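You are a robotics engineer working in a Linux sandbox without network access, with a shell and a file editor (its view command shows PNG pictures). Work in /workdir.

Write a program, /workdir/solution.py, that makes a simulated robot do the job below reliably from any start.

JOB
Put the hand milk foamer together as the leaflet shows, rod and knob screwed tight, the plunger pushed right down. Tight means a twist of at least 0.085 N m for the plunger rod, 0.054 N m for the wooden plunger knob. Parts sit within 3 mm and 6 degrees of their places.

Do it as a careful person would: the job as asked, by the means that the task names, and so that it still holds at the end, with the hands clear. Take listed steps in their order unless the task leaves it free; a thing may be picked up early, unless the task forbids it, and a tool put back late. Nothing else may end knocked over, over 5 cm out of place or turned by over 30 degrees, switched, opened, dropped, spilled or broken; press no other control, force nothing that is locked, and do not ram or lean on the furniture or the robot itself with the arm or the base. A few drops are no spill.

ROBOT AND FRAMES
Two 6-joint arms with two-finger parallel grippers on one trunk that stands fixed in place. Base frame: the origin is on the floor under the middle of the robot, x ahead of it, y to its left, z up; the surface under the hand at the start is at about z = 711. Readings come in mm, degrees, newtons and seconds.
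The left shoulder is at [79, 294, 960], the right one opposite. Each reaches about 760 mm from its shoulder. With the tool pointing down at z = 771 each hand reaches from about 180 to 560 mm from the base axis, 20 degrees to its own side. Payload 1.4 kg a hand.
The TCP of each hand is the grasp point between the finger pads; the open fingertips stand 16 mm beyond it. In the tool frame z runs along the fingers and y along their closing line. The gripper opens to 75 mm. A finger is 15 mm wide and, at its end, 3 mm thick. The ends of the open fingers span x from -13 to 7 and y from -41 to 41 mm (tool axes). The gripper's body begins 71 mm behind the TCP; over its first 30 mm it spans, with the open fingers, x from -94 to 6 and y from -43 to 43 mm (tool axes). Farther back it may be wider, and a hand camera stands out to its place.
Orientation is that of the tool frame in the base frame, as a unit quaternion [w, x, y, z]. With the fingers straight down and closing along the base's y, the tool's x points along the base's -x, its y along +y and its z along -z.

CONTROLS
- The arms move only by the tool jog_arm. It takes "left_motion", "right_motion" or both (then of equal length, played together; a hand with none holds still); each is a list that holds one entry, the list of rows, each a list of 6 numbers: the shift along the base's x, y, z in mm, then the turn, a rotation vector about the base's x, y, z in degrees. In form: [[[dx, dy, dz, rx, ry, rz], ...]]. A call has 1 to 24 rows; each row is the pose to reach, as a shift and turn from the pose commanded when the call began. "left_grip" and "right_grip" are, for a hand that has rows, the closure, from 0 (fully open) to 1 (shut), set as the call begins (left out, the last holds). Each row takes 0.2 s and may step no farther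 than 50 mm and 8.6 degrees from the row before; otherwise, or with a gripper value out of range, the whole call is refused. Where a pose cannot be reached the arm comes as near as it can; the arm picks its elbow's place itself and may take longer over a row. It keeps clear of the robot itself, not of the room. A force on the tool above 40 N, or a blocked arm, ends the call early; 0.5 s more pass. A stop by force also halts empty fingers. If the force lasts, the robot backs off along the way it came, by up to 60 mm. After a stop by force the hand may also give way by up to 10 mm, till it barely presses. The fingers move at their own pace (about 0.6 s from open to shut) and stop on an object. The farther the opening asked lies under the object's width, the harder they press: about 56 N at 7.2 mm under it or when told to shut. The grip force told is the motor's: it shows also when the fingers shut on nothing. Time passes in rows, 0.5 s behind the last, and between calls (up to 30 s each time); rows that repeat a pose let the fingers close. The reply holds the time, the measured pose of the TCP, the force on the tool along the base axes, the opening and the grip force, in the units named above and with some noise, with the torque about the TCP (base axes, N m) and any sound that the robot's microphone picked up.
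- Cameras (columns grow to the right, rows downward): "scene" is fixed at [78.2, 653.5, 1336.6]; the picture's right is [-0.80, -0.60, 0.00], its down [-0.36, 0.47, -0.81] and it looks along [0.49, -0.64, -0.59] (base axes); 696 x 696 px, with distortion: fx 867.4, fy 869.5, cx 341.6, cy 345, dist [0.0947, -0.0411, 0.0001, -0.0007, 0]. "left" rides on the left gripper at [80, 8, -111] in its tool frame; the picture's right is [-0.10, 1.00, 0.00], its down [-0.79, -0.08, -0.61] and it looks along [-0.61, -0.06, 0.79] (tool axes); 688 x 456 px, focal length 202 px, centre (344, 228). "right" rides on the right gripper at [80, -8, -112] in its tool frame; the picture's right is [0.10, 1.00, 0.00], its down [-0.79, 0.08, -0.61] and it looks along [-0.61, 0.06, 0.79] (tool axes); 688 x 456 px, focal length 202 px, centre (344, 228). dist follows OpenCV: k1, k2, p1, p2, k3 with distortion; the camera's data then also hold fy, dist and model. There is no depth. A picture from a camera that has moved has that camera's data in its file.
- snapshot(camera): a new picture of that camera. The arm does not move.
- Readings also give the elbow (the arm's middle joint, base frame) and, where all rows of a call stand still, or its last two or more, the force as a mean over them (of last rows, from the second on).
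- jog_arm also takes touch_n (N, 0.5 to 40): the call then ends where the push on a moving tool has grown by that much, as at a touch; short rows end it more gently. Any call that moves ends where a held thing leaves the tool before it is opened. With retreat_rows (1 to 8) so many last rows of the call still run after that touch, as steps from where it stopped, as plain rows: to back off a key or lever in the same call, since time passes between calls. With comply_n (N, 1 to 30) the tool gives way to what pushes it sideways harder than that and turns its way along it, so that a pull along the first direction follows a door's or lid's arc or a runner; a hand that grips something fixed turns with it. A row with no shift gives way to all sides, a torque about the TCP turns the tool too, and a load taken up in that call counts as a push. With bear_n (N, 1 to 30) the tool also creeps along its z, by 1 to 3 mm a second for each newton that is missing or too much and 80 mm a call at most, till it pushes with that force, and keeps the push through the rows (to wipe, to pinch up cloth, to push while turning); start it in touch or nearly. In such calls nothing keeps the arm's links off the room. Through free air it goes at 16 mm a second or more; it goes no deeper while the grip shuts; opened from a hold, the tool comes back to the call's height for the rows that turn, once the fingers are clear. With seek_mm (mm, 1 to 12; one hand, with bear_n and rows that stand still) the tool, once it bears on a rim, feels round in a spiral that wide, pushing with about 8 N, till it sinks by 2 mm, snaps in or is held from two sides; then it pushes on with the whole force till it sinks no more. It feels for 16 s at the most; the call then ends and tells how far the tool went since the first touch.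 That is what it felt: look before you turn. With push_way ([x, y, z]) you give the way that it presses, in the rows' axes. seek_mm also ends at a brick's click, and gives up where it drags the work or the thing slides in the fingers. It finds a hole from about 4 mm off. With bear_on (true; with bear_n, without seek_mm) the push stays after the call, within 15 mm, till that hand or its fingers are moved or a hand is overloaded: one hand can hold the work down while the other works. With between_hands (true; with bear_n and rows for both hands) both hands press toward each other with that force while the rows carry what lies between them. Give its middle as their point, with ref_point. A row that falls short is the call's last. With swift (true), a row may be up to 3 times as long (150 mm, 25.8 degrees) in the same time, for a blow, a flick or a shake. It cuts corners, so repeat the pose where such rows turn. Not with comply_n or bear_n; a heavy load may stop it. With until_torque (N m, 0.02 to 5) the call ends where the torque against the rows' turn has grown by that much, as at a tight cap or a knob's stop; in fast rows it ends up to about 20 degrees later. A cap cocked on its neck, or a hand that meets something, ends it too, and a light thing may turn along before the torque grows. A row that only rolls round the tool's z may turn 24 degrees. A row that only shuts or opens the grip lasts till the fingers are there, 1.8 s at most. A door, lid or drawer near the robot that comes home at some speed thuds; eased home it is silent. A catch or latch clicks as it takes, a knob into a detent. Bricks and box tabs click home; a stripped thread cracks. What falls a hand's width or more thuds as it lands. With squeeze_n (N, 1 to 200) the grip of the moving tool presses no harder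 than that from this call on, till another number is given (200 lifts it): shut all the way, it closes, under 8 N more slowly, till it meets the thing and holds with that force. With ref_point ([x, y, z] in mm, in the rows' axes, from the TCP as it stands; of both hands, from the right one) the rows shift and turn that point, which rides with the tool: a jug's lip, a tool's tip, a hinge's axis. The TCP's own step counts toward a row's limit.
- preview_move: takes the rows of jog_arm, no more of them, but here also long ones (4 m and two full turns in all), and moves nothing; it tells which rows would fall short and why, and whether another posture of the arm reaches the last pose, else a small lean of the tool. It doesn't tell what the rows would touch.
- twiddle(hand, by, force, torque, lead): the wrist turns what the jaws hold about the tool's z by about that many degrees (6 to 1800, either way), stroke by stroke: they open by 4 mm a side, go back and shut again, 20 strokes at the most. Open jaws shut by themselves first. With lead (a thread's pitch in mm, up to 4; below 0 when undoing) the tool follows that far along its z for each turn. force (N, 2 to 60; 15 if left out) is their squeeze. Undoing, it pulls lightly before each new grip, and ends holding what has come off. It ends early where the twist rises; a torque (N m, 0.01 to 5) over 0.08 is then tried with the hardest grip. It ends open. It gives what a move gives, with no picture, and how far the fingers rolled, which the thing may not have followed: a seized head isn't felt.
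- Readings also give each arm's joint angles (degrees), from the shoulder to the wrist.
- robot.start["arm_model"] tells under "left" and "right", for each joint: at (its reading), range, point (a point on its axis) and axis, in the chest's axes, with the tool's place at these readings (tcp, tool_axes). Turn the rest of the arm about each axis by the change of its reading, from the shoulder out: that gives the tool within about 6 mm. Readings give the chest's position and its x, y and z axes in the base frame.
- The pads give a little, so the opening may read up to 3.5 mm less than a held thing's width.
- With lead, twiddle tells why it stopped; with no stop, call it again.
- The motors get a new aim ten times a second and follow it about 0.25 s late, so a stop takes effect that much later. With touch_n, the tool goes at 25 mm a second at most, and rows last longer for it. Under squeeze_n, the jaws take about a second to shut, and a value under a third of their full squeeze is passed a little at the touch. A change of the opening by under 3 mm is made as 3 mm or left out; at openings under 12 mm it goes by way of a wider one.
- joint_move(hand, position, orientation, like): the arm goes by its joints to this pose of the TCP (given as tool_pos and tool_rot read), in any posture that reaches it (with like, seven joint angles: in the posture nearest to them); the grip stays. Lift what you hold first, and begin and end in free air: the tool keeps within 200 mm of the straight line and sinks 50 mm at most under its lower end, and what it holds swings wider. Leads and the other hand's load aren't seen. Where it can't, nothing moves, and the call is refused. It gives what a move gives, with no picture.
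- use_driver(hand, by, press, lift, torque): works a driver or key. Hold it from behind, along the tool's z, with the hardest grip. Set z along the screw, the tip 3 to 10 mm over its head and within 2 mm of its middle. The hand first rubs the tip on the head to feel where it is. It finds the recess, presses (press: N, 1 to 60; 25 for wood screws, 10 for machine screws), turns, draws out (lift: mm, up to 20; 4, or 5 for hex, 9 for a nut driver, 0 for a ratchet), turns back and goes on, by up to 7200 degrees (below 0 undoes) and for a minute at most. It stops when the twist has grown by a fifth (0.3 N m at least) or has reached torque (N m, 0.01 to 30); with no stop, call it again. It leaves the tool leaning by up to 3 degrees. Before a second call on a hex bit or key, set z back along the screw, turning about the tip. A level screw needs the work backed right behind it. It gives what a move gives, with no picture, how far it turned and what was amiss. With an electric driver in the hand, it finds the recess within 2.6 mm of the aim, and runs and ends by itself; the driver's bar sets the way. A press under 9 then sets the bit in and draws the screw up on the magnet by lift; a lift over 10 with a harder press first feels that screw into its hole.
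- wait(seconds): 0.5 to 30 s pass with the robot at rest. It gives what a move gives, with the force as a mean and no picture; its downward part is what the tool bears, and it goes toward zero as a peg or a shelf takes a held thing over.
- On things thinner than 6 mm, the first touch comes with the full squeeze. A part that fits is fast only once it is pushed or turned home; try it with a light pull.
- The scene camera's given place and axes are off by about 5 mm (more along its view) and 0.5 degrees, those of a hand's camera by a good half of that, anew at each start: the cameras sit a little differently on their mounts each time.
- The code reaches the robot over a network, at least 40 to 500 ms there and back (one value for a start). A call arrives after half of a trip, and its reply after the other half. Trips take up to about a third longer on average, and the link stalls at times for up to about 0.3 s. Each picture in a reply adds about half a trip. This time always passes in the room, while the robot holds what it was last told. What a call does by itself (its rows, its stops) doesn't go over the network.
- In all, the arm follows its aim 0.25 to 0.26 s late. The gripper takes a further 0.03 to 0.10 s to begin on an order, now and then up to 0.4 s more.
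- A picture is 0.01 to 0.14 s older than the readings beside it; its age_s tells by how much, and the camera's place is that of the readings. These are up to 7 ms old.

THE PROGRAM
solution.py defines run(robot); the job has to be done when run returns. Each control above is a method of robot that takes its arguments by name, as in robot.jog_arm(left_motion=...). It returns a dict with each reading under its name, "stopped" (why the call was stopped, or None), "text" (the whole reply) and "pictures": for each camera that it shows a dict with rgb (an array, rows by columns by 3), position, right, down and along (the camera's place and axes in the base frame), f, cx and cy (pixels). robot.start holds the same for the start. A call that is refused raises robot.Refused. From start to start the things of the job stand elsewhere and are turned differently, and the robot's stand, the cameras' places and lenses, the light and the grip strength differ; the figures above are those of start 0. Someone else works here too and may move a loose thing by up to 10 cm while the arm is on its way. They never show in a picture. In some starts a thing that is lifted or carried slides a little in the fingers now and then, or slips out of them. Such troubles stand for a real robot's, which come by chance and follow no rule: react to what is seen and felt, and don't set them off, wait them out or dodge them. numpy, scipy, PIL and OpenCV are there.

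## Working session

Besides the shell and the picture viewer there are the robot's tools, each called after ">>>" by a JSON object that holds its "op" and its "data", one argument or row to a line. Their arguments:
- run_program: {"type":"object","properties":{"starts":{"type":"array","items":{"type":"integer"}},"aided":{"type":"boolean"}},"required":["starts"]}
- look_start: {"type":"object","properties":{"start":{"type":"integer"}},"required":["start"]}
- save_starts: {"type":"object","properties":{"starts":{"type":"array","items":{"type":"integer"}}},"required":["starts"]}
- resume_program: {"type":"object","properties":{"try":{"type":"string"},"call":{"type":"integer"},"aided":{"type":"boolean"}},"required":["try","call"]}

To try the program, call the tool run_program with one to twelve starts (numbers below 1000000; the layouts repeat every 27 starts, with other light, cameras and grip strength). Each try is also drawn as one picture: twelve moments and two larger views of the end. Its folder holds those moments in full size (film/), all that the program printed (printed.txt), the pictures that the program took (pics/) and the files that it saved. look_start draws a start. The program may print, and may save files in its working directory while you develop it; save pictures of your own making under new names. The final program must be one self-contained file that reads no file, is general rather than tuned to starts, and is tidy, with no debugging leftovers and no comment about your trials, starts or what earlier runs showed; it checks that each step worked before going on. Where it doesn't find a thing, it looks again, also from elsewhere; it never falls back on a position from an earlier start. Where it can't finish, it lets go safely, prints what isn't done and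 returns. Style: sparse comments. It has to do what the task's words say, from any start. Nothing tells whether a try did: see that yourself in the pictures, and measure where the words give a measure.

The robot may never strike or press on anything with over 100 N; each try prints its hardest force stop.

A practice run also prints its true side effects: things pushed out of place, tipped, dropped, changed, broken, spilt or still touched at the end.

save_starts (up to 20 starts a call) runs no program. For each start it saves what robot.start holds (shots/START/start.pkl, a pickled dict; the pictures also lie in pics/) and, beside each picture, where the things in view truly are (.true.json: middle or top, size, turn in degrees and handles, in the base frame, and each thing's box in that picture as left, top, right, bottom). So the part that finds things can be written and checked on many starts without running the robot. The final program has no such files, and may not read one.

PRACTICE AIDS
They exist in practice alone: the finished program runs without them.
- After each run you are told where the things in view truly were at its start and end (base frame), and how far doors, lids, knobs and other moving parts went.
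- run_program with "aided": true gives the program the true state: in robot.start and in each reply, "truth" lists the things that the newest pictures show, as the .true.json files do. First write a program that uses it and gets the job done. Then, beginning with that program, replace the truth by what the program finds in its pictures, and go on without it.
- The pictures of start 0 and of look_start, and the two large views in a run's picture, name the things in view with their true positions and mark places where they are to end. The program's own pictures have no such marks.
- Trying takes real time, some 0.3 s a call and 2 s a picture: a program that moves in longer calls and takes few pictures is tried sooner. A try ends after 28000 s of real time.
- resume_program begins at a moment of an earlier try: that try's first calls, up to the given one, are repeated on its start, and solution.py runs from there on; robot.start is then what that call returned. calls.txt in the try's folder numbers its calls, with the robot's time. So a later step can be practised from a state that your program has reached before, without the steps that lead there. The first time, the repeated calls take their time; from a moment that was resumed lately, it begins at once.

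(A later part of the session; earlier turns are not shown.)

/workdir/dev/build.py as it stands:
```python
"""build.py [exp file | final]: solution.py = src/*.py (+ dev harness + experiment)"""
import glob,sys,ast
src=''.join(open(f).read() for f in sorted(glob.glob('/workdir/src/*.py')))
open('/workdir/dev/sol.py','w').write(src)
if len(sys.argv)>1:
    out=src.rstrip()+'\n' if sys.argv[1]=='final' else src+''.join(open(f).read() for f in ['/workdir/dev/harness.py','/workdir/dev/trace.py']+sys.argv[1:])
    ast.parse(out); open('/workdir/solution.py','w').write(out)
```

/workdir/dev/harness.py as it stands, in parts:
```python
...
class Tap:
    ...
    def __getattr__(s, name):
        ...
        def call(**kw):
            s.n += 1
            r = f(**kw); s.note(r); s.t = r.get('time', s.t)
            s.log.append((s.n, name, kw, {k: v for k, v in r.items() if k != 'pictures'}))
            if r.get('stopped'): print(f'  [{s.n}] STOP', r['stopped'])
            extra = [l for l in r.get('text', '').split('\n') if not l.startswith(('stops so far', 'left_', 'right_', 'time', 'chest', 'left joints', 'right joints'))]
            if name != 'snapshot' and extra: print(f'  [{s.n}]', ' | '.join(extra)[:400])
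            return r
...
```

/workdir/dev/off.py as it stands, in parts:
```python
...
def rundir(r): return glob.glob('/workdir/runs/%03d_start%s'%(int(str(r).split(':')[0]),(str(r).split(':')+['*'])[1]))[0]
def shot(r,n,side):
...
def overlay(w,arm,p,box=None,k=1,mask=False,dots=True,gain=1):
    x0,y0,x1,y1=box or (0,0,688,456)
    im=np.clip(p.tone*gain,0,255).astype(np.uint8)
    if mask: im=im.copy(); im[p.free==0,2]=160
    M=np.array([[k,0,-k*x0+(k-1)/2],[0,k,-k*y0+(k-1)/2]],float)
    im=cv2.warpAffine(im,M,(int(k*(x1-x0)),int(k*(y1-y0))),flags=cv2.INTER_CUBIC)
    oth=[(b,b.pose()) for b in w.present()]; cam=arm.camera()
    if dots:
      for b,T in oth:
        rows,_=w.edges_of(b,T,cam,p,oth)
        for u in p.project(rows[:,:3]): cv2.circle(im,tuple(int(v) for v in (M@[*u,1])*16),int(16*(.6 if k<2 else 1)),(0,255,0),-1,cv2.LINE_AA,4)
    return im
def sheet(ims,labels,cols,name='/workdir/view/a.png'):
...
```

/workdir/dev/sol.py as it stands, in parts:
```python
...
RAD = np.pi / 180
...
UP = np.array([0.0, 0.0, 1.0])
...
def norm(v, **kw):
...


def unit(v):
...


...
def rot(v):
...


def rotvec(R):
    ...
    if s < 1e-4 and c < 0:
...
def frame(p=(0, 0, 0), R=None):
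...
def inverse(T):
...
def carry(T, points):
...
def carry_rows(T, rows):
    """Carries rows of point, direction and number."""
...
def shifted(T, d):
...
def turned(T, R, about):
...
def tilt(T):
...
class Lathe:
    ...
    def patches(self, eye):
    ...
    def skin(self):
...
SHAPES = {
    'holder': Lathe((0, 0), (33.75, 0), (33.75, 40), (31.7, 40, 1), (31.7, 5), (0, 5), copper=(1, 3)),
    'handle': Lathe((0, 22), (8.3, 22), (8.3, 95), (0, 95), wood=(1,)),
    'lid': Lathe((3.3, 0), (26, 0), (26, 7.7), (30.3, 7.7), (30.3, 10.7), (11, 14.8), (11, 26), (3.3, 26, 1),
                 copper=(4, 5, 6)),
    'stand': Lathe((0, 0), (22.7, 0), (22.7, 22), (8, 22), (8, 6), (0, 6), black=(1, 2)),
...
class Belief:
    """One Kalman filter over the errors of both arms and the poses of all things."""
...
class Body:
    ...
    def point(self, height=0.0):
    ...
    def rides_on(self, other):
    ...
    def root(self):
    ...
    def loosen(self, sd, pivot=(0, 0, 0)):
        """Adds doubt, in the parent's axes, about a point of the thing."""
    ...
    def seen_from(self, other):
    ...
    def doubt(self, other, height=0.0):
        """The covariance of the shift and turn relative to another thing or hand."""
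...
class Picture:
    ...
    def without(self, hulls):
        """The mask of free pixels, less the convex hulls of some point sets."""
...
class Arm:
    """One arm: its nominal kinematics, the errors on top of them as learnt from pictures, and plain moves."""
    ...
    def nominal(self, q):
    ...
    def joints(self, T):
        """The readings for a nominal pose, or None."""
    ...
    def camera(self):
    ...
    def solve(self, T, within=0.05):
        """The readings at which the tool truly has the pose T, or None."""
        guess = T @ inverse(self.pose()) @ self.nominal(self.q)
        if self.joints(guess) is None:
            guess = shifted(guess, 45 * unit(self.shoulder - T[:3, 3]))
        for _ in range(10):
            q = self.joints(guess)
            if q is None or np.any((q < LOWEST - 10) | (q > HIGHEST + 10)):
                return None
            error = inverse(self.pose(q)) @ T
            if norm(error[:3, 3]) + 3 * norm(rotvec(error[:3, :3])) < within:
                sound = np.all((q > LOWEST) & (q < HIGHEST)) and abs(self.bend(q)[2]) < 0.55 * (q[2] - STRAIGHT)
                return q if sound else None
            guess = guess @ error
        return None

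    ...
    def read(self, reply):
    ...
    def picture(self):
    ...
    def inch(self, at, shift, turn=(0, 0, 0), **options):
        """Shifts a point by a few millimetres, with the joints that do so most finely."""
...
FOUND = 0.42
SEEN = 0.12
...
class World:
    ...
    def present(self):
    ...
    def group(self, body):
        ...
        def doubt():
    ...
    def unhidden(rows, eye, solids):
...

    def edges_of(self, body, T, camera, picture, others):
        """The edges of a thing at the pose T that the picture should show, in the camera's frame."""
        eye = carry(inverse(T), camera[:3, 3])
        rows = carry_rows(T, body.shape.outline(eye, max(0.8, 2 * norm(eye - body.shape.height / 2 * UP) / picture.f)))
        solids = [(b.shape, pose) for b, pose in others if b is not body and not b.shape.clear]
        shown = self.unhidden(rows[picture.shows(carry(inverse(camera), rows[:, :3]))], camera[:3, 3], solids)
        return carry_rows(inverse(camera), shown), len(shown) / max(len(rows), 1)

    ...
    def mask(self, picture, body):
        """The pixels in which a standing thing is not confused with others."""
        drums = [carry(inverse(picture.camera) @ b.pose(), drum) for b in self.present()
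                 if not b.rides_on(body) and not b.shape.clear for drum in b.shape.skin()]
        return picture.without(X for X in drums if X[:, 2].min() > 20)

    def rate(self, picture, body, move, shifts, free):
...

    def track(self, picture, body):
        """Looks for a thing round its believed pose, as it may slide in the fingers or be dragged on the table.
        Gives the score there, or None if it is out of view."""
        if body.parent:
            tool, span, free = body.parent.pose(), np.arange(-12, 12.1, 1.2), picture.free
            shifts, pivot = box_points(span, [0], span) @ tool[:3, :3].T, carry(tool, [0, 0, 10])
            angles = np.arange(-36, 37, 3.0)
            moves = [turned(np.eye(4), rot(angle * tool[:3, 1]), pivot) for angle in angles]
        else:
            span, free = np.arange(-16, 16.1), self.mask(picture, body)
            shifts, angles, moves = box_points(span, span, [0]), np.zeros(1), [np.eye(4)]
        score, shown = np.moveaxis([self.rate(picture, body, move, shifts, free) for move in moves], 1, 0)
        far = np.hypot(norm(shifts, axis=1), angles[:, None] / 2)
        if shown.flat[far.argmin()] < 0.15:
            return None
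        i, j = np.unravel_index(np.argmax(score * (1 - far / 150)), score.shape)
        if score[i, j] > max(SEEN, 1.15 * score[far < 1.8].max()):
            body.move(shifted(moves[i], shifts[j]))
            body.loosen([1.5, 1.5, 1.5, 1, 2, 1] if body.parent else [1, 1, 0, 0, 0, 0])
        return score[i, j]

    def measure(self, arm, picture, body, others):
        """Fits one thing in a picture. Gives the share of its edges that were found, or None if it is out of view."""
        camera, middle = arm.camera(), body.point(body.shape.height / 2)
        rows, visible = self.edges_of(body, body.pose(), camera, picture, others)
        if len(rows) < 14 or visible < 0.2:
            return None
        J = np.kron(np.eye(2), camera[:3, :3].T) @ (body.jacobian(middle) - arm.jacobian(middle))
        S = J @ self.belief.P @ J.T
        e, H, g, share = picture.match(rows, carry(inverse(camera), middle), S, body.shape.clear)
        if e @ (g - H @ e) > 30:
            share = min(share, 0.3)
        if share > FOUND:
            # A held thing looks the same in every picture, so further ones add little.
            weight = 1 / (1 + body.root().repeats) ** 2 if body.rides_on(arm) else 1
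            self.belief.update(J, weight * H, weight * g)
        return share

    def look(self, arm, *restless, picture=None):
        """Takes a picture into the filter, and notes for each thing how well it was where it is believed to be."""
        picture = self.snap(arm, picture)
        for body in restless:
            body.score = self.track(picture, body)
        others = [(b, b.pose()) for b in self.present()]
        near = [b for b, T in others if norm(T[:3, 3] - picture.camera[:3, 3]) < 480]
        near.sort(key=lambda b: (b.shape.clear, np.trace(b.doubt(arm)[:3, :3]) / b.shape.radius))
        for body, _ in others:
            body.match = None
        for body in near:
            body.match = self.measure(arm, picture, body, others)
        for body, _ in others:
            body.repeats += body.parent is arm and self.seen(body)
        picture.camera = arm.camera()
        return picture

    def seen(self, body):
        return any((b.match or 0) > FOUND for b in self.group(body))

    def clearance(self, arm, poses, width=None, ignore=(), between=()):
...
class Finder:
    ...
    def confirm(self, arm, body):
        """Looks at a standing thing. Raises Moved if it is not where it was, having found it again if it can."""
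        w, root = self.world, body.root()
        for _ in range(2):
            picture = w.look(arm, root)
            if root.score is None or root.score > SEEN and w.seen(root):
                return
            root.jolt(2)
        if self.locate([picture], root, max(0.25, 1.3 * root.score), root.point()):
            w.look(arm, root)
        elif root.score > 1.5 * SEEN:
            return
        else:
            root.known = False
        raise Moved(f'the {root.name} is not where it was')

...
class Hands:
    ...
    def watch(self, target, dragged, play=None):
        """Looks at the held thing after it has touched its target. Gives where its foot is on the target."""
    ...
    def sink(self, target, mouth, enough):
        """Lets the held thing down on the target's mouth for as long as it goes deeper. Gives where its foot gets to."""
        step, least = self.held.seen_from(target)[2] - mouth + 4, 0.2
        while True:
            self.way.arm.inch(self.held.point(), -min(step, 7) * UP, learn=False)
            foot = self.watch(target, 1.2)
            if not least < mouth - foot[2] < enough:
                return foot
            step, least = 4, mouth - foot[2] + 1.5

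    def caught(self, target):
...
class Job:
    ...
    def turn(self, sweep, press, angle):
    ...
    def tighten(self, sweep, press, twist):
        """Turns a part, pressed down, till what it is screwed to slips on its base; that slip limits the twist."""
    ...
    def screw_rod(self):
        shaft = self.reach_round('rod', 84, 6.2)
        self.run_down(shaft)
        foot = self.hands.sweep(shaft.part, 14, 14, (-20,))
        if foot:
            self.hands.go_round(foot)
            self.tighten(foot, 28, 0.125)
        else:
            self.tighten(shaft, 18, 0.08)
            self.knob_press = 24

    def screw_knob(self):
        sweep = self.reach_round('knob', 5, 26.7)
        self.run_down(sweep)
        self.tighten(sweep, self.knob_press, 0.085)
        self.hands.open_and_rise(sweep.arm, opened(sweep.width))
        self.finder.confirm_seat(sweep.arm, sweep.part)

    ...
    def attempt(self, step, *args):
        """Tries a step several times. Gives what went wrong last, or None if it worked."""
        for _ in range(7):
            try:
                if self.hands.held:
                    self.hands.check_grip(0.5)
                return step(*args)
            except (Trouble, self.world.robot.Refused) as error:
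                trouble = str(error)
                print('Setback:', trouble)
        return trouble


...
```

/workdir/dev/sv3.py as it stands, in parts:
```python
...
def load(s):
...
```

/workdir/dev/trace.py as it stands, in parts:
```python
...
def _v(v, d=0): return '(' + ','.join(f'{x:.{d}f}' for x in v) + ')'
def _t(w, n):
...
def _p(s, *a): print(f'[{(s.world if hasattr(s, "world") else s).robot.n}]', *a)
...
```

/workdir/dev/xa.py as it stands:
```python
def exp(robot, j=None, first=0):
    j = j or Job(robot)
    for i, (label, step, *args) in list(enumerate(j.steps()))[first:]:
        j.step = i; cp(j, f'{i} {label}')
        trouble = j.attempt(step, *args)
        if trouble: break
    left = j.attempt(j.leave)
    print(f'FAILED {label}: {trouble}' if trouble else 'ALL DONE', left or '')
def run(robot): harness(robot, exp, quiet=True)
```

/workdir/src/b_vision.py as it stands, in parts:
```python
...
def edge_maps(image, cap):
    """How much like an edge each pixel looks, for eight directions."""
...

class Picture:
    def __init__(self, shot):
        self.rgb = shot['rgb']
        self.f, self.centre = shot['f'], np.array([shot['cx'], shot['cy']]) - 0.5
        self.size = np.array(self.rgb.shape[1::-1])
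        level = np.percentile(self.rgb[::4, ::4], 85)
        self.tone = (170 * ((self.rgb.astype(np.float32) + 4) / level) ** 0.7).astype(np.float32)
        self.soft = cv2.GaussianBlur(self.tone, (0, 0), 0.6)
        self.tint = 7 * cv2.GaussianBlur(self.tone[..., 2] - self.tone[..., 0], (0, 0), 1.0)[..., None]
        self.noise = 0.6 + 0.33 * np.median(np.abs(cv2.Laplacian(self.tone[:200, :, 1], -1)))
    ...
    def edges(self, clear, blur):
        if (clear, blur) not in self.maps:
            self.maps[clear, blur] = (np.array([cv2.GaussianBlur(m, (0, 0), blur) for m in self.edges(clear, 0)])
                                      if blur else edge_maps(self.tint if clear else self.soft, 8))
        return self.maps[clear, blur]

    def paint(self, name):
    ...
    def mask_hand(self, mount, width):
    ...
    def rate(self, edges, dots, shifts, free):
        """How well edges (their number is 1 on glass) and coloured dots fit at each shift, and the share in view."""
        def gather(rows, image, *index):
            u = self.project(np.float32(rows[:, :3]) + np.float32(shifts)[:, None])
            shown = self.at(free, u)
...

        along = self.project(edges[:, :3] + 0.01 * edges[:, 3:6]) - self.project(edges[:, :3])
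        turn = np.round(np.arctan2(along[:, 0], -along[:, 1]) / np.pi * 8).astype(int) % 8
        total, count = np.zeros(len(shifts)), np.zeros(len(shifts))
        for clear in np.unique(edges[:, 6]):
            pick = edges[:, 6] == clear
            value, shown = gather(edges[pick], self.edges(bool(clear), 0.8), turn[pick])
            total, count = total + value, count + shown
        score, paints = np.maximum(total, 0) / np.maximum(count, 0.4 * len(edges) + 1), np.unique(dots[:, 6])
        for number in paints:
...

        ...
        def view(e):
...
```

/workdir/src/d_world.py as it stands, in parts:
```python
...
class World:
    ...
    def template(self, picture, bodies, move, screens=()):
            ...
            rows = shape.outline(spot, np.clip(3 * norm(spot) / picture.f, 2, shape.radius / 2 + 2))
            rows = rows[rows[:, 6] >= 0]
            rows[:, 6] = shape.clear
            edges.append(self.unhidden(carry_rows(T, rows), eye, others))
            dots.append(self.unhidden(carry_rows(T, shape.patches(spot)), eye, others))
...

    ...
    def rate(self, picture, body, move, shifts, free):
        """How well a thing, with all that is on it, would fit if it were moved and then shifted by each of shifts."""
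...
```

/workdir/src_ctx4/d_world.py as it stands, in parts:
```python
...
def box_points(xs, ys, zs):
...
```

View /workdir/view/a.png

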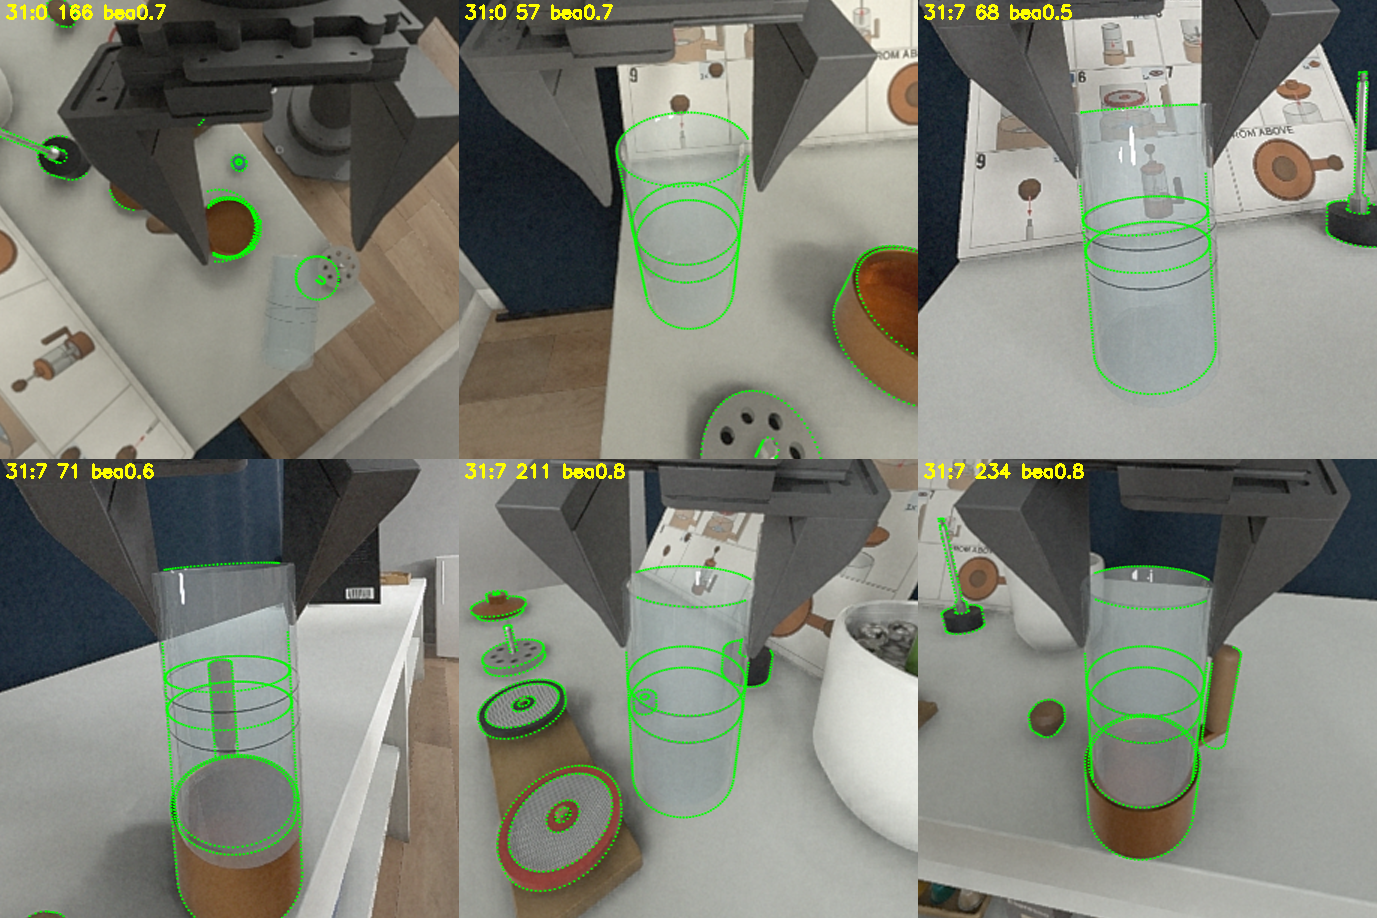

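```bash
cd /workdir; cp -r src src_ctx6; python3 - <<'E'
import re
def sub(f,a,b,n=1):
    s=open('src/'+f).read(); assert s.count(a)>=1,(f,a); assert n!=1 or s.count(a)==1,(f,a,s.count(a)); open('src/'+f,'w').write(s.replace(a,b))
open('dev/ed.py','w').write('''def sub(f,a,b,n=1):
    import glob
    f=glob.glob('/workdir/src/'+f+'*')[0] if '/' not in f else f
    s=open(f).read(); assert s.count(a)==n,(f,a,s.count(a)); open(f,'w').write(s.replace(a,b))
''')
sub('b_vision.py','''class Picture:
''','''def line_maps(grey, cap):
    """How much like a thin dark line each pixel looks, for eight directions."""
    maps = []
    for az in np.arange(8) * np.pi / 8:
        sides = [cv2.warpAffine(grey, np.c_[np.eye(2), [d * np.cos(az), d * np.sin(az)]], grey.shape[::-1]) for d in (-2, 2)]
        dip = np.maximum(cv2.GaussianBlur(np.minimum(*sides) - grey, (0, 0), 0.7), 0)
        maps.append(dip * dip / (dip * dip + cap * cap))
    return np.array(maps) - 0.8 * np.roll(maps, 4, 0)


class Picture:
''')
sub('b_vision.py','''        if (clear, blur) not in self.maps:
            self.maps[clear, blur] = (np.array([cv2.GaussianBlur(m, (0, 0), blur) for m in self.edges(clear, 0)])
                                      if blur else edge_maps(self.tint if clear else self.soft, 8))
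        return self.maps[clear, blur]
''','''        """Eight maps of edges; for glass, of the edges of its tint, and eight more of the lines printed on it."""
        if (clear, blur) not in self.maps:
            if blur:
                maps = np.array([cv2.GaussianBlur(m, (0, 0), blur) for m in self.edges(clear, 0)])
            elif clear:
                maps = np.vstack([edge_maps(self.tint, 8), 1.5 * line_maps(self.soft.mean(2), 1.5 * self.noise)])
            else:
                maps = edge_maps(self.soft, 8)
            self.maps[clear, blur] = maps
        return self.maps[clear, blur]
''')
sub('b_vision.py','''        """How well edges (their number is 1 on glass) and coloured dots fit at each shift, and the share in view."""''',
'''        """How well edges and coloured dots fit at each shift, and the share in view.
        An edge's number is 1 on glass and 2 for a line printed on glass."""''')
sub('b_vision.py','''        for clear in np.unique(edges[:, 6]):
            pick = edges[:, 6] == clear
            value, shown = gather(edges[pick], self.edges(bool(clear), 0.8), turn[pick])
''','''        for kind in np.unique(edges[:, 6]):
            pick = edges[:, 6] == kind
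            value, shown = gather(edges[pick], self.edges(bool(kind), 0.8), turn[pick] + 8 * (kind == 2))
''')
sub('b_vision.py','''/ np.pi * 8).astype(int) % 8
        few = np.flatnonzero(~line)
        few = few[::1 + len(few) // 140]
''','''/ np.pi * 8).astype(int) % 8 + 8 * line
        few = np.arange(0, len(X), 1 + len(X) // 140)
''')
sub('d_world.py','''            rows = rows[rows[:, 6] >= 0]
            rows[:, 6] = shape.clear
''','''            rows[:, 6] = np.where(rows[:, 6] < 0, 2, shape.clear)
            rows = rows[(rows[:, 6] < 2) | (norm(spot) < 280)]
''')
E
cat > dev/bk.py <<'E'
"""in-hand beaker tracker landscape: fix the in-hand pose from the last look before the grip and scan later pictures"""
import sys
exec(open('/workdir/dev/off.py').read().split("\nif __na"+"me__")[0])
class FB:
    def __init__(s,n,T): s.name,s.shape,s.T=n,SHAPES[n],T
    def pose(s): return s.T
class FW:
    template=World.template; unhidden=staticmethod(World.unhidden)
for r in sys.argv[1:]:
    log,L=_pk.load(open(rundir(r)+'/log.pkl','rb')); idx=[i for i,l in enumerate(L) if 'beaker' in l['held']]
    if not idx: continue
    l0=L[idx[0]-1]; inh=inverse(l0['cam']@inverse(l0['mount']))@l0['poses']['beaker']; inh[1,3]-=(carry(inh,[0,0,92])[1]); out=[]
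    for i in [i for k,i in enumerate(idx) if i==idx[0]+k][:6]:
        l=L[i]; p=Picture(shot(r,l['n'],l['side'])); p.mask_hand(l['mount'],l['width']); p.camera=l['cam']; tool=l['cam']@inverse(l['mount']); b=FB('beaker',tool@inh)
        span=np.arange(-12,12.1,1.2); S=box_points(span,[0],span); shifts=S@tool[:3,:3].T; angles=np.arange(-36,37,3.)
        sc=[]
        for a in angles:
            e,d=FW().template(p,[b],turned(np.eye(4),rot(a*tool[:3,1]),carry(tool,[0,0,10])))
            sc.append(p.rate(e,d,shifts@p.camera[:3,:3],p.free)[0])
        sc=np.array(sc); far=np.hypot(norm(S,axis=1),angles[:,None]/2); i,j=np.unravel_index(np.argmax(sc*(1-far/150)),sc.shape)
        out.append('%d:(%.0f,%.0f,%.0f°)%.0f/%.0f/%.0f'%(l['n'],S[j,0],S[j,2],angles[i],100*sc[i,j],100*sc[far<1.8].max(),100*sc[far>8].max()))
    print(r,' '.join(out))
E
python3 dev/bk.py 31:0 31:7 30:0 30:1 30:13 30:17 30:2 30:21 30:3 30:4 30:6 30:7 30:9
```

```text
31:0 60:(-1,1,0°)34/34/30 62:(-1,1,0°)16/16/17 63:(-1,1,0°)17/17/17 64:(-1,1,0°)16/16/16 65:(-1,1,0°)17/17/16 66:(-1,1,0°)17/17/17
31:7 66:(5,-4,0°)41/28/36 67:(5,-4,0°)41/28/35 68:(5,-4,0°)41/28/35 71:(6,-5,0°)30/17/29 72:(6,-4,0°)30/17/30 73:(6,-4,0°)30/18/30
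30:0 45:(-0,-0,0°)33/33/29 47:(-0,-0,0°)15/15/17 48:(1,5,-24°)18/14/18 50:(-0,-0,0°)18/18/17 57:(-0,-0,0°)18/18/17 60:(-0,-0,0°)16/16/16
30:1 46:(-4,-1,0°)39/17/32 48:(-4,-1,0°)29/8/22 50:(-4,-1,0°)30/8/22
30:13 50:(-1,-0,0°)40/40/29 52:(-1,-0,0°)29/29/22 54:(-1,-0,0°)28/28/21
30:17 80:(-0,-0,0°)28/28/24 82:(-0,-0,0°)26/26/22 83:(-0,-0,0°)27/27/23 85:(-0,-0,0°)26/26/23 93:(-0,-0,0°)27/27/22 103:(-0,-0,0°)26/26/23
30:2 48:(-1,2,0°)30/29/25 50:(-0,2,-3°)25/21/23 52:(-0,-0,0°)24/24/25
30:21 44:(-0,-0,0°)32/32/25 46:(-0,-0,0°)22/22/19 47:(-0,-0,0°)22/22/20 49:(-0,-0,0°)20/20/18 57:(-0,-0,0°)19/19/17 62:(-0,-0,0°)20/20/17
30:3 24:(-0,2,0°)33/32/28 26:(-0,2,0°)18/17/17 27:(-0,2,0°)17/17/17 29:(-0,2,0°)17/17/15 31:(-0,2,0°)17/17/15 33:(-0,2,0°)17/17/15
30:4 46:(-0,-0,0°)45/45/38 48:(-0,1,0°)35/35/31 50:(-0,-0,0°)36/36/30
30:6 50:(-0,-0,0°)32/32/25 53:(1,-1,0°)18/18/19 54:(1,-1,0°)19/19/19 56:(1,-1,0°)18/18/16 58:(1,-1,0°)17/17/17 60:(1,-1,0°)17/17/17
30:7 44:(-1,1,0°)38/38/29 46:(1,1,0°)20/20/16 47:(-0,2,0°)21/20/17 49:(1,4,-3°)19/19/16 51:(-0,4,0°)20/19/17 58:(1,1,0°)20/20/18
30:9 47:(-0,1,0°)42/42/33 49:(-0,1,0°)21/21/18 50:(-0,1,0°)21/21/18 52:(-0,1,0°)19/19/16 54:(-0,1,0°)19/19/16 61:(-0,-0,0°)21/21/18
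```

```bash
cd /workdir; cat > /tmp/lm.py <<'E'
exec(open('/workdir/dev/off.py').read().split("\nif __na"+"me__")[0])
ims=[];lab=[]
for r,n in (('31:0',62),('30:6',53),('30:3',26),('31:7',71)):
    L=_pk.load(open(rundir(r)+'/log.pkl','rb'))[1]; l=[l for l in L if l['n']==n][0]
    p=Picture(shot(r,n,l['side'])); M=p.edges(True,0)
    cut=lambda a: cv2.resize(a[60:300,260:430],None,fx=2,fy=2)[::-1,::-1]
    g=lambda a: np.dstack([np.clip(a*255,0,255).astype(np.uint8)]*3)
    ims+=[cut(np.clip(p.tone,0,255).astype(np.uint8)),cut(g(M[:8].max(0))),cut(g(M[8:].max(0)/1.5))]; lab+=[f'{r} {p.noise:.1f}','','']
sheet(ims,lab,6)
E
python3 /tmp/lm.py
```

```text
(no output)
```

View /workdir/view/a.png

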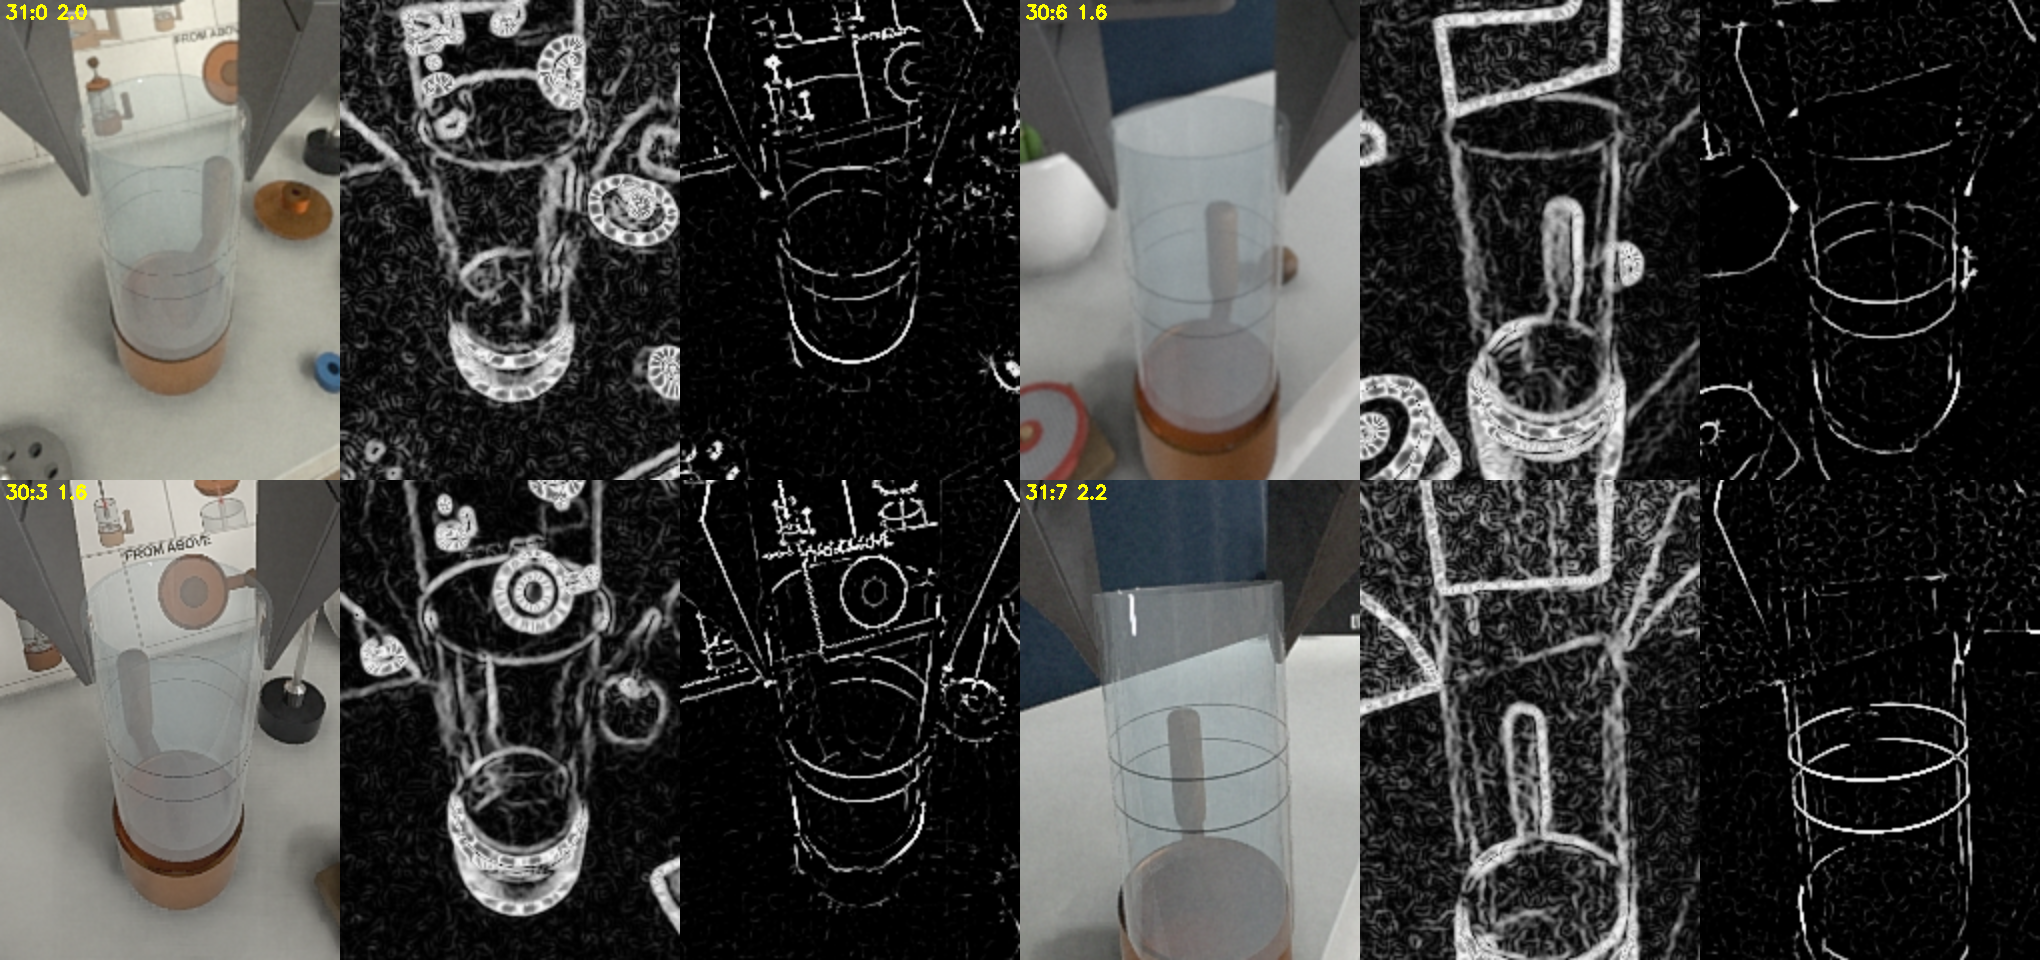

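```bash
cd /workdir; python3 - <<'E'
exec(open('dev/ed.py').read())
sub('d_','''            rows[:, 6] = np.where(rows[:, 6] < 0, 2, shape.clear)
            rows = rows[(rows[:, 6] < 2) | (norm(spot) < 280)]
            edges.append(self.unhidden(carry_rows(T, rows), eye, others))
            dots.append(self.unhidden(carry_rows(T, shape.patches(spot)), eye, others))
''','''            rows[:, 6] = np.where(rows[:, 6] < 0, 2, shape.clear)
            # Glass is known by its printed lines from near by, and by its tint from afar.
            lined = shape.clear and norm(spot - shape.height / 2 * UP) < 200
            edges.append(self.unhidden(carry_rows(T, rows[lined | (rows[:, 6] < 2)]), eye, others))
            dots.append(self.unhidden(carry_rows(T, shape.patches(spot)[:0 if lined else None]), eye, others))
''')
sub('b_','1.5 * line_maps(self.soft.mean(2), 1.5 * self.noise)','2 * line_maps(self.soft.mean(2), 1.2 * self.noise)')
E
python3 dev/bk.py 31:0 31:7 30:0 30:1 30:13 30:17 30:2 30:21 30:3 30:4 30:6 30:7 30:9
```

```text
31:0 60:(-1,1,0°)47/47/39 62:(-1,1,0°)35/35/28 63:(-1,1,0°)37/37/28 64:(-1,1,0°)37/37/29 65:(-1,1,0°)37/37/27 66:(-1,1,0°)36/36/28
31:7 66:(5,-4,0°)61/37/55 67:(5,-4,0°)61/37/54 68:(5,-4,0°)61/37/54 71:(7,-7,0°)61/26/61 72:(7,-7,0°)61/27/61 73:(7,-7,0°)63/27/63
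30:0 45:(-0,-0,0°)45/45/36 47:(-0,-0,0°)35/35/32 48:(-0,-0,0°)32/32/31 50:(-0,-0,0°)40/40/32 57:(-0,-0,0°)41/41/35 60:(-0,-0,0°)40/40/34
30:1 46:(-4,-1,0°)57/21/43 48:(-4,-1,0°)43/10/32 50:(-4,-1,0°)43/11/30
30:13 50:(-1,-0,0°)59/59/40 52:(-1,-0,0°)43/43/31 54:(-1,-0,0°)43/43/31
30:17 80:(-0,-0,0°)51/51/38 82:(-0,-0,0°)52/52/39 83:(-0,-0,0°)53/53/39 85:(-0,-0,0°)54/54/41 93:(-0,-0,0°)54/54/40 103:(-0,-0,0°)51/51/41
30:2 48:(-0,-0,0°)41/41/34 50:(-0,2,-3°)32/30/28 52:(-0,-0,0°)33/33/32
30:21 44:(-0,-0,0°)47/47/35 46:(-0,-0,0°)47/47/35 47:(-0,-0,0°)48/48/34 49:(-0,-0,0°)44/44/34 57:(-0,-0,0°)42/42/32 62:(-0,-0,0°)45/45/36
30:3 24:(1,-1,0°)46/46/37 26:(-0,2,0°)38/37/33 27:(-0,2,0°)38/37/33 29:(-0,2,0°)36/36/30 31:(-0,2,0°)36/36/30 33:(-0,2,0°)38/37/30
30:4 46:(-0,-0,0°)72/72/54 48:(-0,1,0°)53/53/43 50:(-0,-0,0°)53/53/44
30:6 50:(-0,-0,0°)45/45/32 53:(1,-1,0°)39/39/29 54:(1,-1,0°)40/40/30 56:(1,-1,0°)40/40/30 58:(1,-1,0°)39/39/28 60:(1,-1,0°)38/38/28
30:7 44:(-0,-0,0°)53/53/38 46:(1,1,0°)45/45/31 47:(1,1,0°)46/46/32 49:(1,1,0°)44/44/33 51:(1,-0,0°)46/46/35 58:(1,-0,0°)47/47/37
30:9 47:(-0,1,0°)61/61/45 49:(-0,1,0°)45/45/35 50:(-0,1,0°)46/46/35 52:(-0,1,0°)45/45/38 54:(-0,1,0°)45/45/38 61:(-0,1,0°)46/46/34
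```

```bash
cd /workdir; python3 - <<'E'
import pickle
log,L=pickle.load(open('runs/031_start0/log.pkl','rb'))
for n,name,kw,r in log:
    if n==184: print(r['stopped']); print([k for k in r])
E
cat > /tmp/ofs.py <<'E'
import sys
exec(open('/workdir/dev/off.py').read().split("\nif __na"+"me__")[0])
def Tq(p,q):
    w,x,y,z=q; v=np.array([x,y,z]); a=2*np.arctan2(norm(v),w)/RAD; return frame(p,rot(unit(v)*a))
for r in sys.argv[1:]:
    log,L=_pk.load(open(rundir(r)+'/log.pkl','rb')); st=_pk.load(open('/workdir/shots/%s/start.pkl'%r.split(':')[1],'rb'))
    class R: start=st
    arm=Arm(R,Belief(),'left'); aim=arm.aim; rows=[]
    for n,name,kw,rep in log:
        if name!='jog_arm' or 'left_motion' not in kw: continue
        row=kw['left_motion'][0][-1]; aim=frame(aim[:3,3]+row[:3],rot(row[3:])@aim[:3,:3]); q0=arm.q; arm.read(rep)
        if rep['stopped']: aim=arm.nominal(arm.q); print('stop',n)
        a=arm.joints(aim)
        if a is not None and len(kw['left_motion'][0])>=5: rows.append((n,*(a-arm.q),*np.sign(arm.q-q0)))
    rows=np.array(rows)
    for lo,hi in ((0,184),(185,330),(330,500),(500,700),(700,1100)):
        m=(rows[:,0]>=lo)&(rows[:,0]<hi)
        if m.sum()>3: print(r,lo,hi,m.sum(),'up',np.array([np.median(rows[m&(rows[:,7+j]>0),1+j]) for j in range(6)]),'dn',np.array([np.median(rows[m&(rows[:,7+j]<0),1+j]) for j in range(6)]))
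E
python3 /tmp/ofs.py 31:0 31:7
```

```text
stopped in row 9 (left hand): the force on the tool passed its limit at 40 N (the readings are from after the stop); the commanded pose is now the measured one
['stopped', 'text', 'time', 'left_tool_pos', 'left_tool_rot', 'left_wrist_force', 'left_torque', 'left_gripper_width', 'left_grip_force', 'left_joint angles', 'left_elbow', 'right_tool_pos', 'right_tool_rot', 'right_wrist_force', 'right_torque', 'right_gripper_width', 'right_grip_force', 'right_joint angles', 'right_elbow', "left joints allow a turn about the tool's z of", 'chest position', 'chest axes', 'stops so far', 'stopped in row 9 (left hand)', 'truth']
stop 184
31:0 0 184 66 up [ 0.12  0.09 -0.19  0.17  0.12  0.02] dn [-0.05 -0.48 -0.48 -0.07  0.14 -0.16]
31:0 185 330 88 up [-0.04  0.19 -0.02 -0.05  0.08  0.01] dn [ 0.05 -0.32  0.02 -0.18  0.07 -0.03]
31:0 330 500 100 up [-0.04  0.04 -0.04  0.16  0.01 -0.04] dn [ 0.04 -0.46  0.03  0.02  0.03 -0.07]
31:0 500 700 106 up [ 0.01  0.25 -0.13 -0.38 -0.14  0.07] dn [-0.1  -0.5   0.04 -0.3  -0.23 -0.33]
31:0 700 1100 105 up [ 0.13  0.02 -0.05  0.08  0.14  0.05] dn [-0.02 -0.18 -0.33 -0.03  0.02 -0.13]
31:7 0 184 58 up [ 0.06  0.15 -0.2   0.12  0.05  0.07] dn [-0.1  -0.26 -0.58 -0.71 -0.05 -0.12]
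31:7 185 330 54 up [-0.01  0.22 -0.06  0.09  0.01  0.06] dn [ 0.02 -0.26 -0.24 -0.04 -0.02 -0.  ]
31:7 330 500 94 up [ 0.03 -0.01 -0.05 -0.85  0.04  0.08] dn [ 0.06 -0.57  0.   -0.83  0.03 -0.01]
31:7 500 700 88 up [ 0.2   0.72 -0.   -0.23  0.27  0.15] dn [ 0.02 -0.07  0.37  0.05 -0.09 -0.43]
31:7 700 1100 39 up [ 0.29  7.21  0.01 -0.69  0.46 -0.01] dn [ 0.04 -0.33  1.78 -0.04  0.31 -0.83]
```

```bash
cd /workdir; python3 - <<'E'
exec(open('dev/ed.py').read())
sub('d_','''                 if not b.rides_on(body) and not b.shape.clear for drum in b.shape.skin()]
        return picture.without(X for X in drums if X[:, 2].min() > 20)
''','''                 if not b.rides_on(body) and (b.parent or not b.shape.clear) for drum in b.shape.skin()]
        return picture.without(X for X in drums if X[:, 2].min() > 20)
''')
sub('d_','''    def track(self, picture, body):''','''    def track(self, arm, picture, body):''')
sub('d_','''        if score[i, j] > max(SEEN, 1.15 * score[far < 1.8].max()):
            body.move(shifted(moves[i], shifts[j]))
            body.loosen([1.5, 1.5, 1.5, 1, 2, 1] if body.parent else [1, 1, 0, 0, 0, 0])
        return score[i, j]

    def measure(self, arm, picture, body, others):
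        """Fits one thing in a picture. Gives the share of its edges that were found, or None if it is out of view."""
        camera, middle = arm.camera(), body.point(body.shape.height / 2)
        rows, visible = self.edges_of(body, body.pose(), camera, picture, others)
''','''        here = score[far < 1.8].max()
        if score[i, j] > max(SEEN, 1.15 * here):
            before, move = self.agreement(arm, picture, body), shifted(moves[i], shifts[j])
            body.move(move)
            body.loosen([1.5, 1.5, 1.5, 1, 2, 1] if body.parent else [1, 1, 0, 0, 0, 0])
            if self.agreement(arm, picture, body) >= before:
                return score[i, j]
            body.move(inverse(move))
        return here

    def agreement(self, arm, picture, body):
        return sum(self.measure(arm, picture, b, learn=False) or 0 for b in self.group(body))

    def measure(self, arm, picture, body, learn=True):
        """Fits one thing in a picture. Gives the share of its edges that were found, or None if it is out of view."""
        camera, middle = arm.camera(), body.point(body.shape.height / 2)
        rows, visible = self.edges_of(body, camera, picture)
''')
sub('d_','''        if share > FOUND:
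            # A held''','''        if learn and share > FOUND:
            # A held''')
sub('d_','''    def edges_of(self, body, T, camera, picture, others):
        """The edges of a thing at the pose T that the picture should show, in the camera's frame."""
        eye = carry(inverse(T), camera[:3, 3])
''','''    def edges_of(self, body, camera, picture):
        """The edges of a thing that the picture should show, in the camera's frame, and their share of all."""
        T = body.pose()
        eye = carry(inverse(T), camera[:3, 3])
''')
sub('d_','''[(b.shape, pose) for b, pose in others if b is not body and not b.shape.clear]''','''[(b.shape, b.pose()) for b in self.present() if b is not body and not b.shape.clear]''')
sub('d_','''            body.score = self.track(picture, body)
        others = [(b, b.pose()) for b in self.present()]
        near = [b for b, T in others if norm(T[:3, 3] - picture.camera[:3, 3]) < 480]
        near.sort(key=lambda b: (b.shape.clear, np.trace(b.doubt(arm)[:3, :3]) / b.shape.radius))
        for body, _ in others:
            body.match = None
        for body in near:
            body.match = self.measure(arm, picture, body, others)
        for body, _ in others:
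            body.repeats += body.parent is arm and self.seen(body)
''','''            body.score = self.track(arm, picture, body)
        bodies = sorted(self.present(), key=lambda b: (b.shape.clear, np.trace(b.doubt(arm)[:3, :3]) / b.shape.radius))
        for body in bodies:
            near = norm(body.point() - picture.camera[:3, 3]) < 480
            body.match = self.measure(arm, picture, body) if near else None
        for body in bodies:
            body.repeats += body.parent is arm and self.seen(body)
''')
sub('d_','''    def seen(self, body):
        return any((b.match or 0) > FOUND for b in self.group(body))
''','''    def seen(self, body, least=FOUND):
        return any((b.match or 0) > least for b in self.group(body))
''')
sub('e_','''            if root.score is None or root.score > SEEN and w.seen(root):
''','''            if root.score is None or w.seen(root, FOUND if root.score > SEEN else 0.58):
''')
sub('f_','''        step, least = self.held.seen_from(target)[2] - mouth + 4, 0.2
        while True:
            self.way.arm.inch(self.held.point(), -min(step, 7) * UP, learn=False)
            foot = self.watch(target, 1.2)
            if not least < mouth - foot[2] < enough:
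                return foot
            step, least = 4, mouth - foot[2] + 1.5
''','''        foot, least = self.held.seen_from(target), 0.2
        for count in itertools.count():
            self.way.arm.inch(self.held.point(), -np.clip(foot[2] - mouth + 4, 4, 7) * UP, learn=False)
            foot = self.watch(target, 1.2)
            depth = mouth - foot[2]
            if not (least < depth < enough or count == 0 and depth < -1):
                return foot
            least = max(depth + 1.5, least)
''')
sub('g_','''        for _ in range(10):
            angle, felt = self.turn(sweep, press, 70)
''','''        for count in range(10):
            angle, felt = self.turn(sweep, press + max(count - met - 2, 0) * 0.7, 70)
''')
sub('g_','self.tighten(foot, 28, 0.125)','self.tighten(foot, 28, 0.105)')
sub('g_','self.tighten(sweep, self.knob_press, 0.085)','self.tighten(sweep, self.knob_press, 0.075)')
sub('g_','self.knob_press = 24','self.knob_press = 22')
sub('g_','''        for _ in range(7):
            try:''','''        troubles = []
        while len(troubles) < 9 and troubles[-4:] != troubles[-1:] * 4 or not troubles:
            try:''')
sub('g_','''                trouble = str(error)
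                print('Setback:', trouble)
        return trouble
''','''                troubles.append(str(error))
                print('Setback:', error)
        return troubles[-1]
''')
sub('g_','''        while len(troubles) < 9 and troubles[-4:] != troubles[-1:] * 4 or not troubles:''','''        while len(troubles) < 9 and (len(troubles) < 4 or len(set(troubles[-4:])) > 1):''')
sub('/workdir/dev/off.py','rows,_=w.edges_of(b,T,cam,p,oth)','rows,_=w.edges_of(b,cam,p)')
E
grep -n "edges_of\|\.track\|\.measure" dev/*.py | grep -v sol.py; cat dev/fakeall.sh; sed -n 1,60p dev/fake.py | cut -c1-220
```

```text
dev/lv.py:8:    edges_of=World.edges_of; unhidden=staticmethod(World.unhidden)
dev/off.py:27:        rows,_=w.edges_of(b,cam,p)
dev/rt.py:27:                T=b.pose(); t0=_tm.time(); sc=w.track(p,b); dt=_tm.time()-t0
dev/shape.py:7:        rows,_=w.edges_of(b,T,cam,p,oth); X=rows[:,:3]; u=p.project(X); n=unit(p.project(X+.01*rows[:,3:6])-u)[:,::-1]*[-1,1]
cd /workdir; (python3 dev/fake.py 0,1,2,3,4,5,6,7,8,9,10,11,12,13 > /tmp/f1.txt 2>&1 &  python3 dev/fake.py 14,15,16,17,18,19,20,21,22,23,24,25,26 > /tmp/f2.txt 2>&1; wait); cat /tmp/f1.txt /tmp/f2.txt
"""offline planning test with an ideal robot: python3 dev/fake.py 0,1,2 [v]"""
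import sys,pickle,json,glob,time,os,subprocess
os.chdir('/workdir'); src=''.join(open(f).read() for f in sorted(glob.glob('src/*.py')))+open('dev/harness.py').read()
exec(compile(src,'sol','exec'))
V=len(sys.argv)>2
def truth_of(s):
    t={}
    for k in (s+27,s):
        for f in glob.glob(f'shots/{k}/pics/*.true.json'):
            j=json.load(open(f)); j=j['things'] if isinstance(j,dict) else j
            for x in j: t[x['name']]=x
    return t
class R:
    Refused=KeyboardInterrupt
    def __init__(s,n): s.start=pickle.load(open(f'shots/{n}/start.pkl','rb')); s.truth=truth_of(n); s.n=0; s.t=0
def follow(s,way,*a,**k):
    if k.get('width'): s.width=k['width']
    s.q=way[-1]; return dict(stopped=None)
def inch(s,at,shift,turn=(0,0,0),**k):
    H=JOB.hands
    if H.held and H.held.name in THREADS and JOB.world[FITS[H.held.name].target].known:
        f=FITS[H.held.name]; p=H.held.seen_from(JOB.world[f.target])
        if norm(p[:2])<5: shift=np.r_[shift[:2],max(shift[2],f.seat-p[2])]
    q=s.solve(shifted(s.pose(),shift))
    if q is None: raise Trouble('inch')
    s.q=q
def grip(s,width,**k): s.width=width
def shut(s,arm,part,width,sq): arm.width=width
Arm.follow,Arm.inch,Arm.grip,Arm.lean,Hands.shut=follow,inch,grip,lambda *a,**k:0,shut
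Arm.picture=lambda s:None
def look(s,arm,*a,**k):
    for b in s.present(): b.match=1.; b.score=.5
World.look=look; World.snap=lambda *a,**k:None; World.compare=lambda *a:(0,1); World.calibrate=lambda *a:0
def survey(s):
    w=s.world; t=w.robot.truth
    if 'bamboo plant' not in t: t['bamboo plant']=dict(centre=PLANTS[N%27])
    s.tour(LOOKOUTS[0])
    init_from_truth(w,t); w.fixtures={}
    if not w['stand'].known: w['stand'].put(None,shifted(w['rod'].pose(),-6*UP),np.ones(6))
    w['rod'].put(w['stand'],frame(6*UP),np.ones(6))
    for a in w.arms: a.torque=np.array([0,0,.2])
    x,y=t['bamboo plant']['centre'][:2]; w.fixtures['plant']=PLANT,frame([x-4,y+4,TABLE])
    Finder.table_beyond=staticmethod(lambda p,line,way: (line[0,0]-(x-250)-3) if way[0] else (y+487-3-line[0,1]))
    s.find_bounds([]); s.find_rest()
Finder.survey=survey
PLANTS={20:(630,-187),25:(680,-137),26:(680,-187)}
_take,_down,_sweep,_bring=Hands.take,Hands.set_down,Hands.sweep,Hands.bring
def take(s,b,e): _take(s,b,e); way=s.way; OUT.append(f'{b.name[:3]}{"H" if way.part.name=="handle" else ""}:{way.arm.side[0].upper()}{way.pitch}/{way.merit:.0f}')
def down(s,spots): b=s.held; _down(s,spots); OUT.append('>(%d,%d)'%tuple(b.point()[:2]))
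def sweep(s,*a): r=_sweep(s,*a); OUT.append(f'~{r[1].side[0]}{r[0]}p{180-tilt(r.grip):.0f}' if r else '~NONE'); return r
Hands.take,Hands.set_down,Hands.sweep=take,down,sweep
for N in (range(27) if sys.argv[1]=='all' else eval('['+sys.argv[1]+']')):
    OUT=[]; t0=time.time(); JOB=Job(R(N))
    try:
        for label,f,*a in JOB.steps(): f(*a)
        JOB.leave()
    except Trouble as e:
        OUT.append(f'FAIL {label}: {e}')
        if V: print(_tb.format_exc()[-600:])
    print(N,' '.join(OUT),f'[{time.time()-t0:.0f}s]',flush=True)
```

```bash
cd /workdir; cat >> dev/trace.py <<'E'
def _track(s, arm, picture, b, f=World.track):
    T = b.pose(); r = f(s, arm, picture, b); M = b.pose(); d = M[:3, 3] - T[:3, 3]; a = norm(rotvec(M[:3, :3] @ T[:3, :3].T))
    if norm(d) > 3.5 or a > 4: _p(s, 'JUMP', b.name, _v(d), '%.0f°' % a, 's%.0f' % (100 * r), 'now', _v(b.point()), 't%.0f' % tilt(M), _t(s, b.name))
    return r
World.track = _track
E
sed -i "s/if name != 'snapshot' and extra: print/extra = [l for l in extra if 'stops so far' not in l and 'stopped in' not in l]\n            if name != 'snapshot' and extra: print/" dev/harness.py
python3 dev/build.py dev/xa.py; python3 dev/fake.py 0,7 ; python3 dev/lv.py 31:7,211,1.5,beaker
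```

```text
0 holH:L30/32 >(469,182) bea:L15/34 bla:L0/30 spa:L0/35 red:L15/28 rod:L45/29 ~l210p0 ~l110p20 pla:L30/32 lid:L15/34 kno:L45/29 ~l210p0 [22s]
7 hol:L45/18 >(471,-229) bea:L45/29 >(572,-3) bea:R45/28 bla:L0/30 spa:L30/32 red:L30/26 rod:L45/25 ~l210p0 ~l50p20 pla:R45/25 lid:L30/29 >(580,1) lid:R45/29 kno:R15/33 ~r210p0 [22s]
```

```bash
cd /workdir; ls runs | tail -5; grep -c "def agreement" solution.py; tail -3 solution.py
```

```text
030_start6
030_start7
030_start9
031_start0
031_start7
1
    left = j.attempt(j.leave)
    print(f'FAILED {label}: {trouble}' if trouble else 'ALL DONE', left or '')
def run(robot): harness(robot, exp, quiet=True)
```

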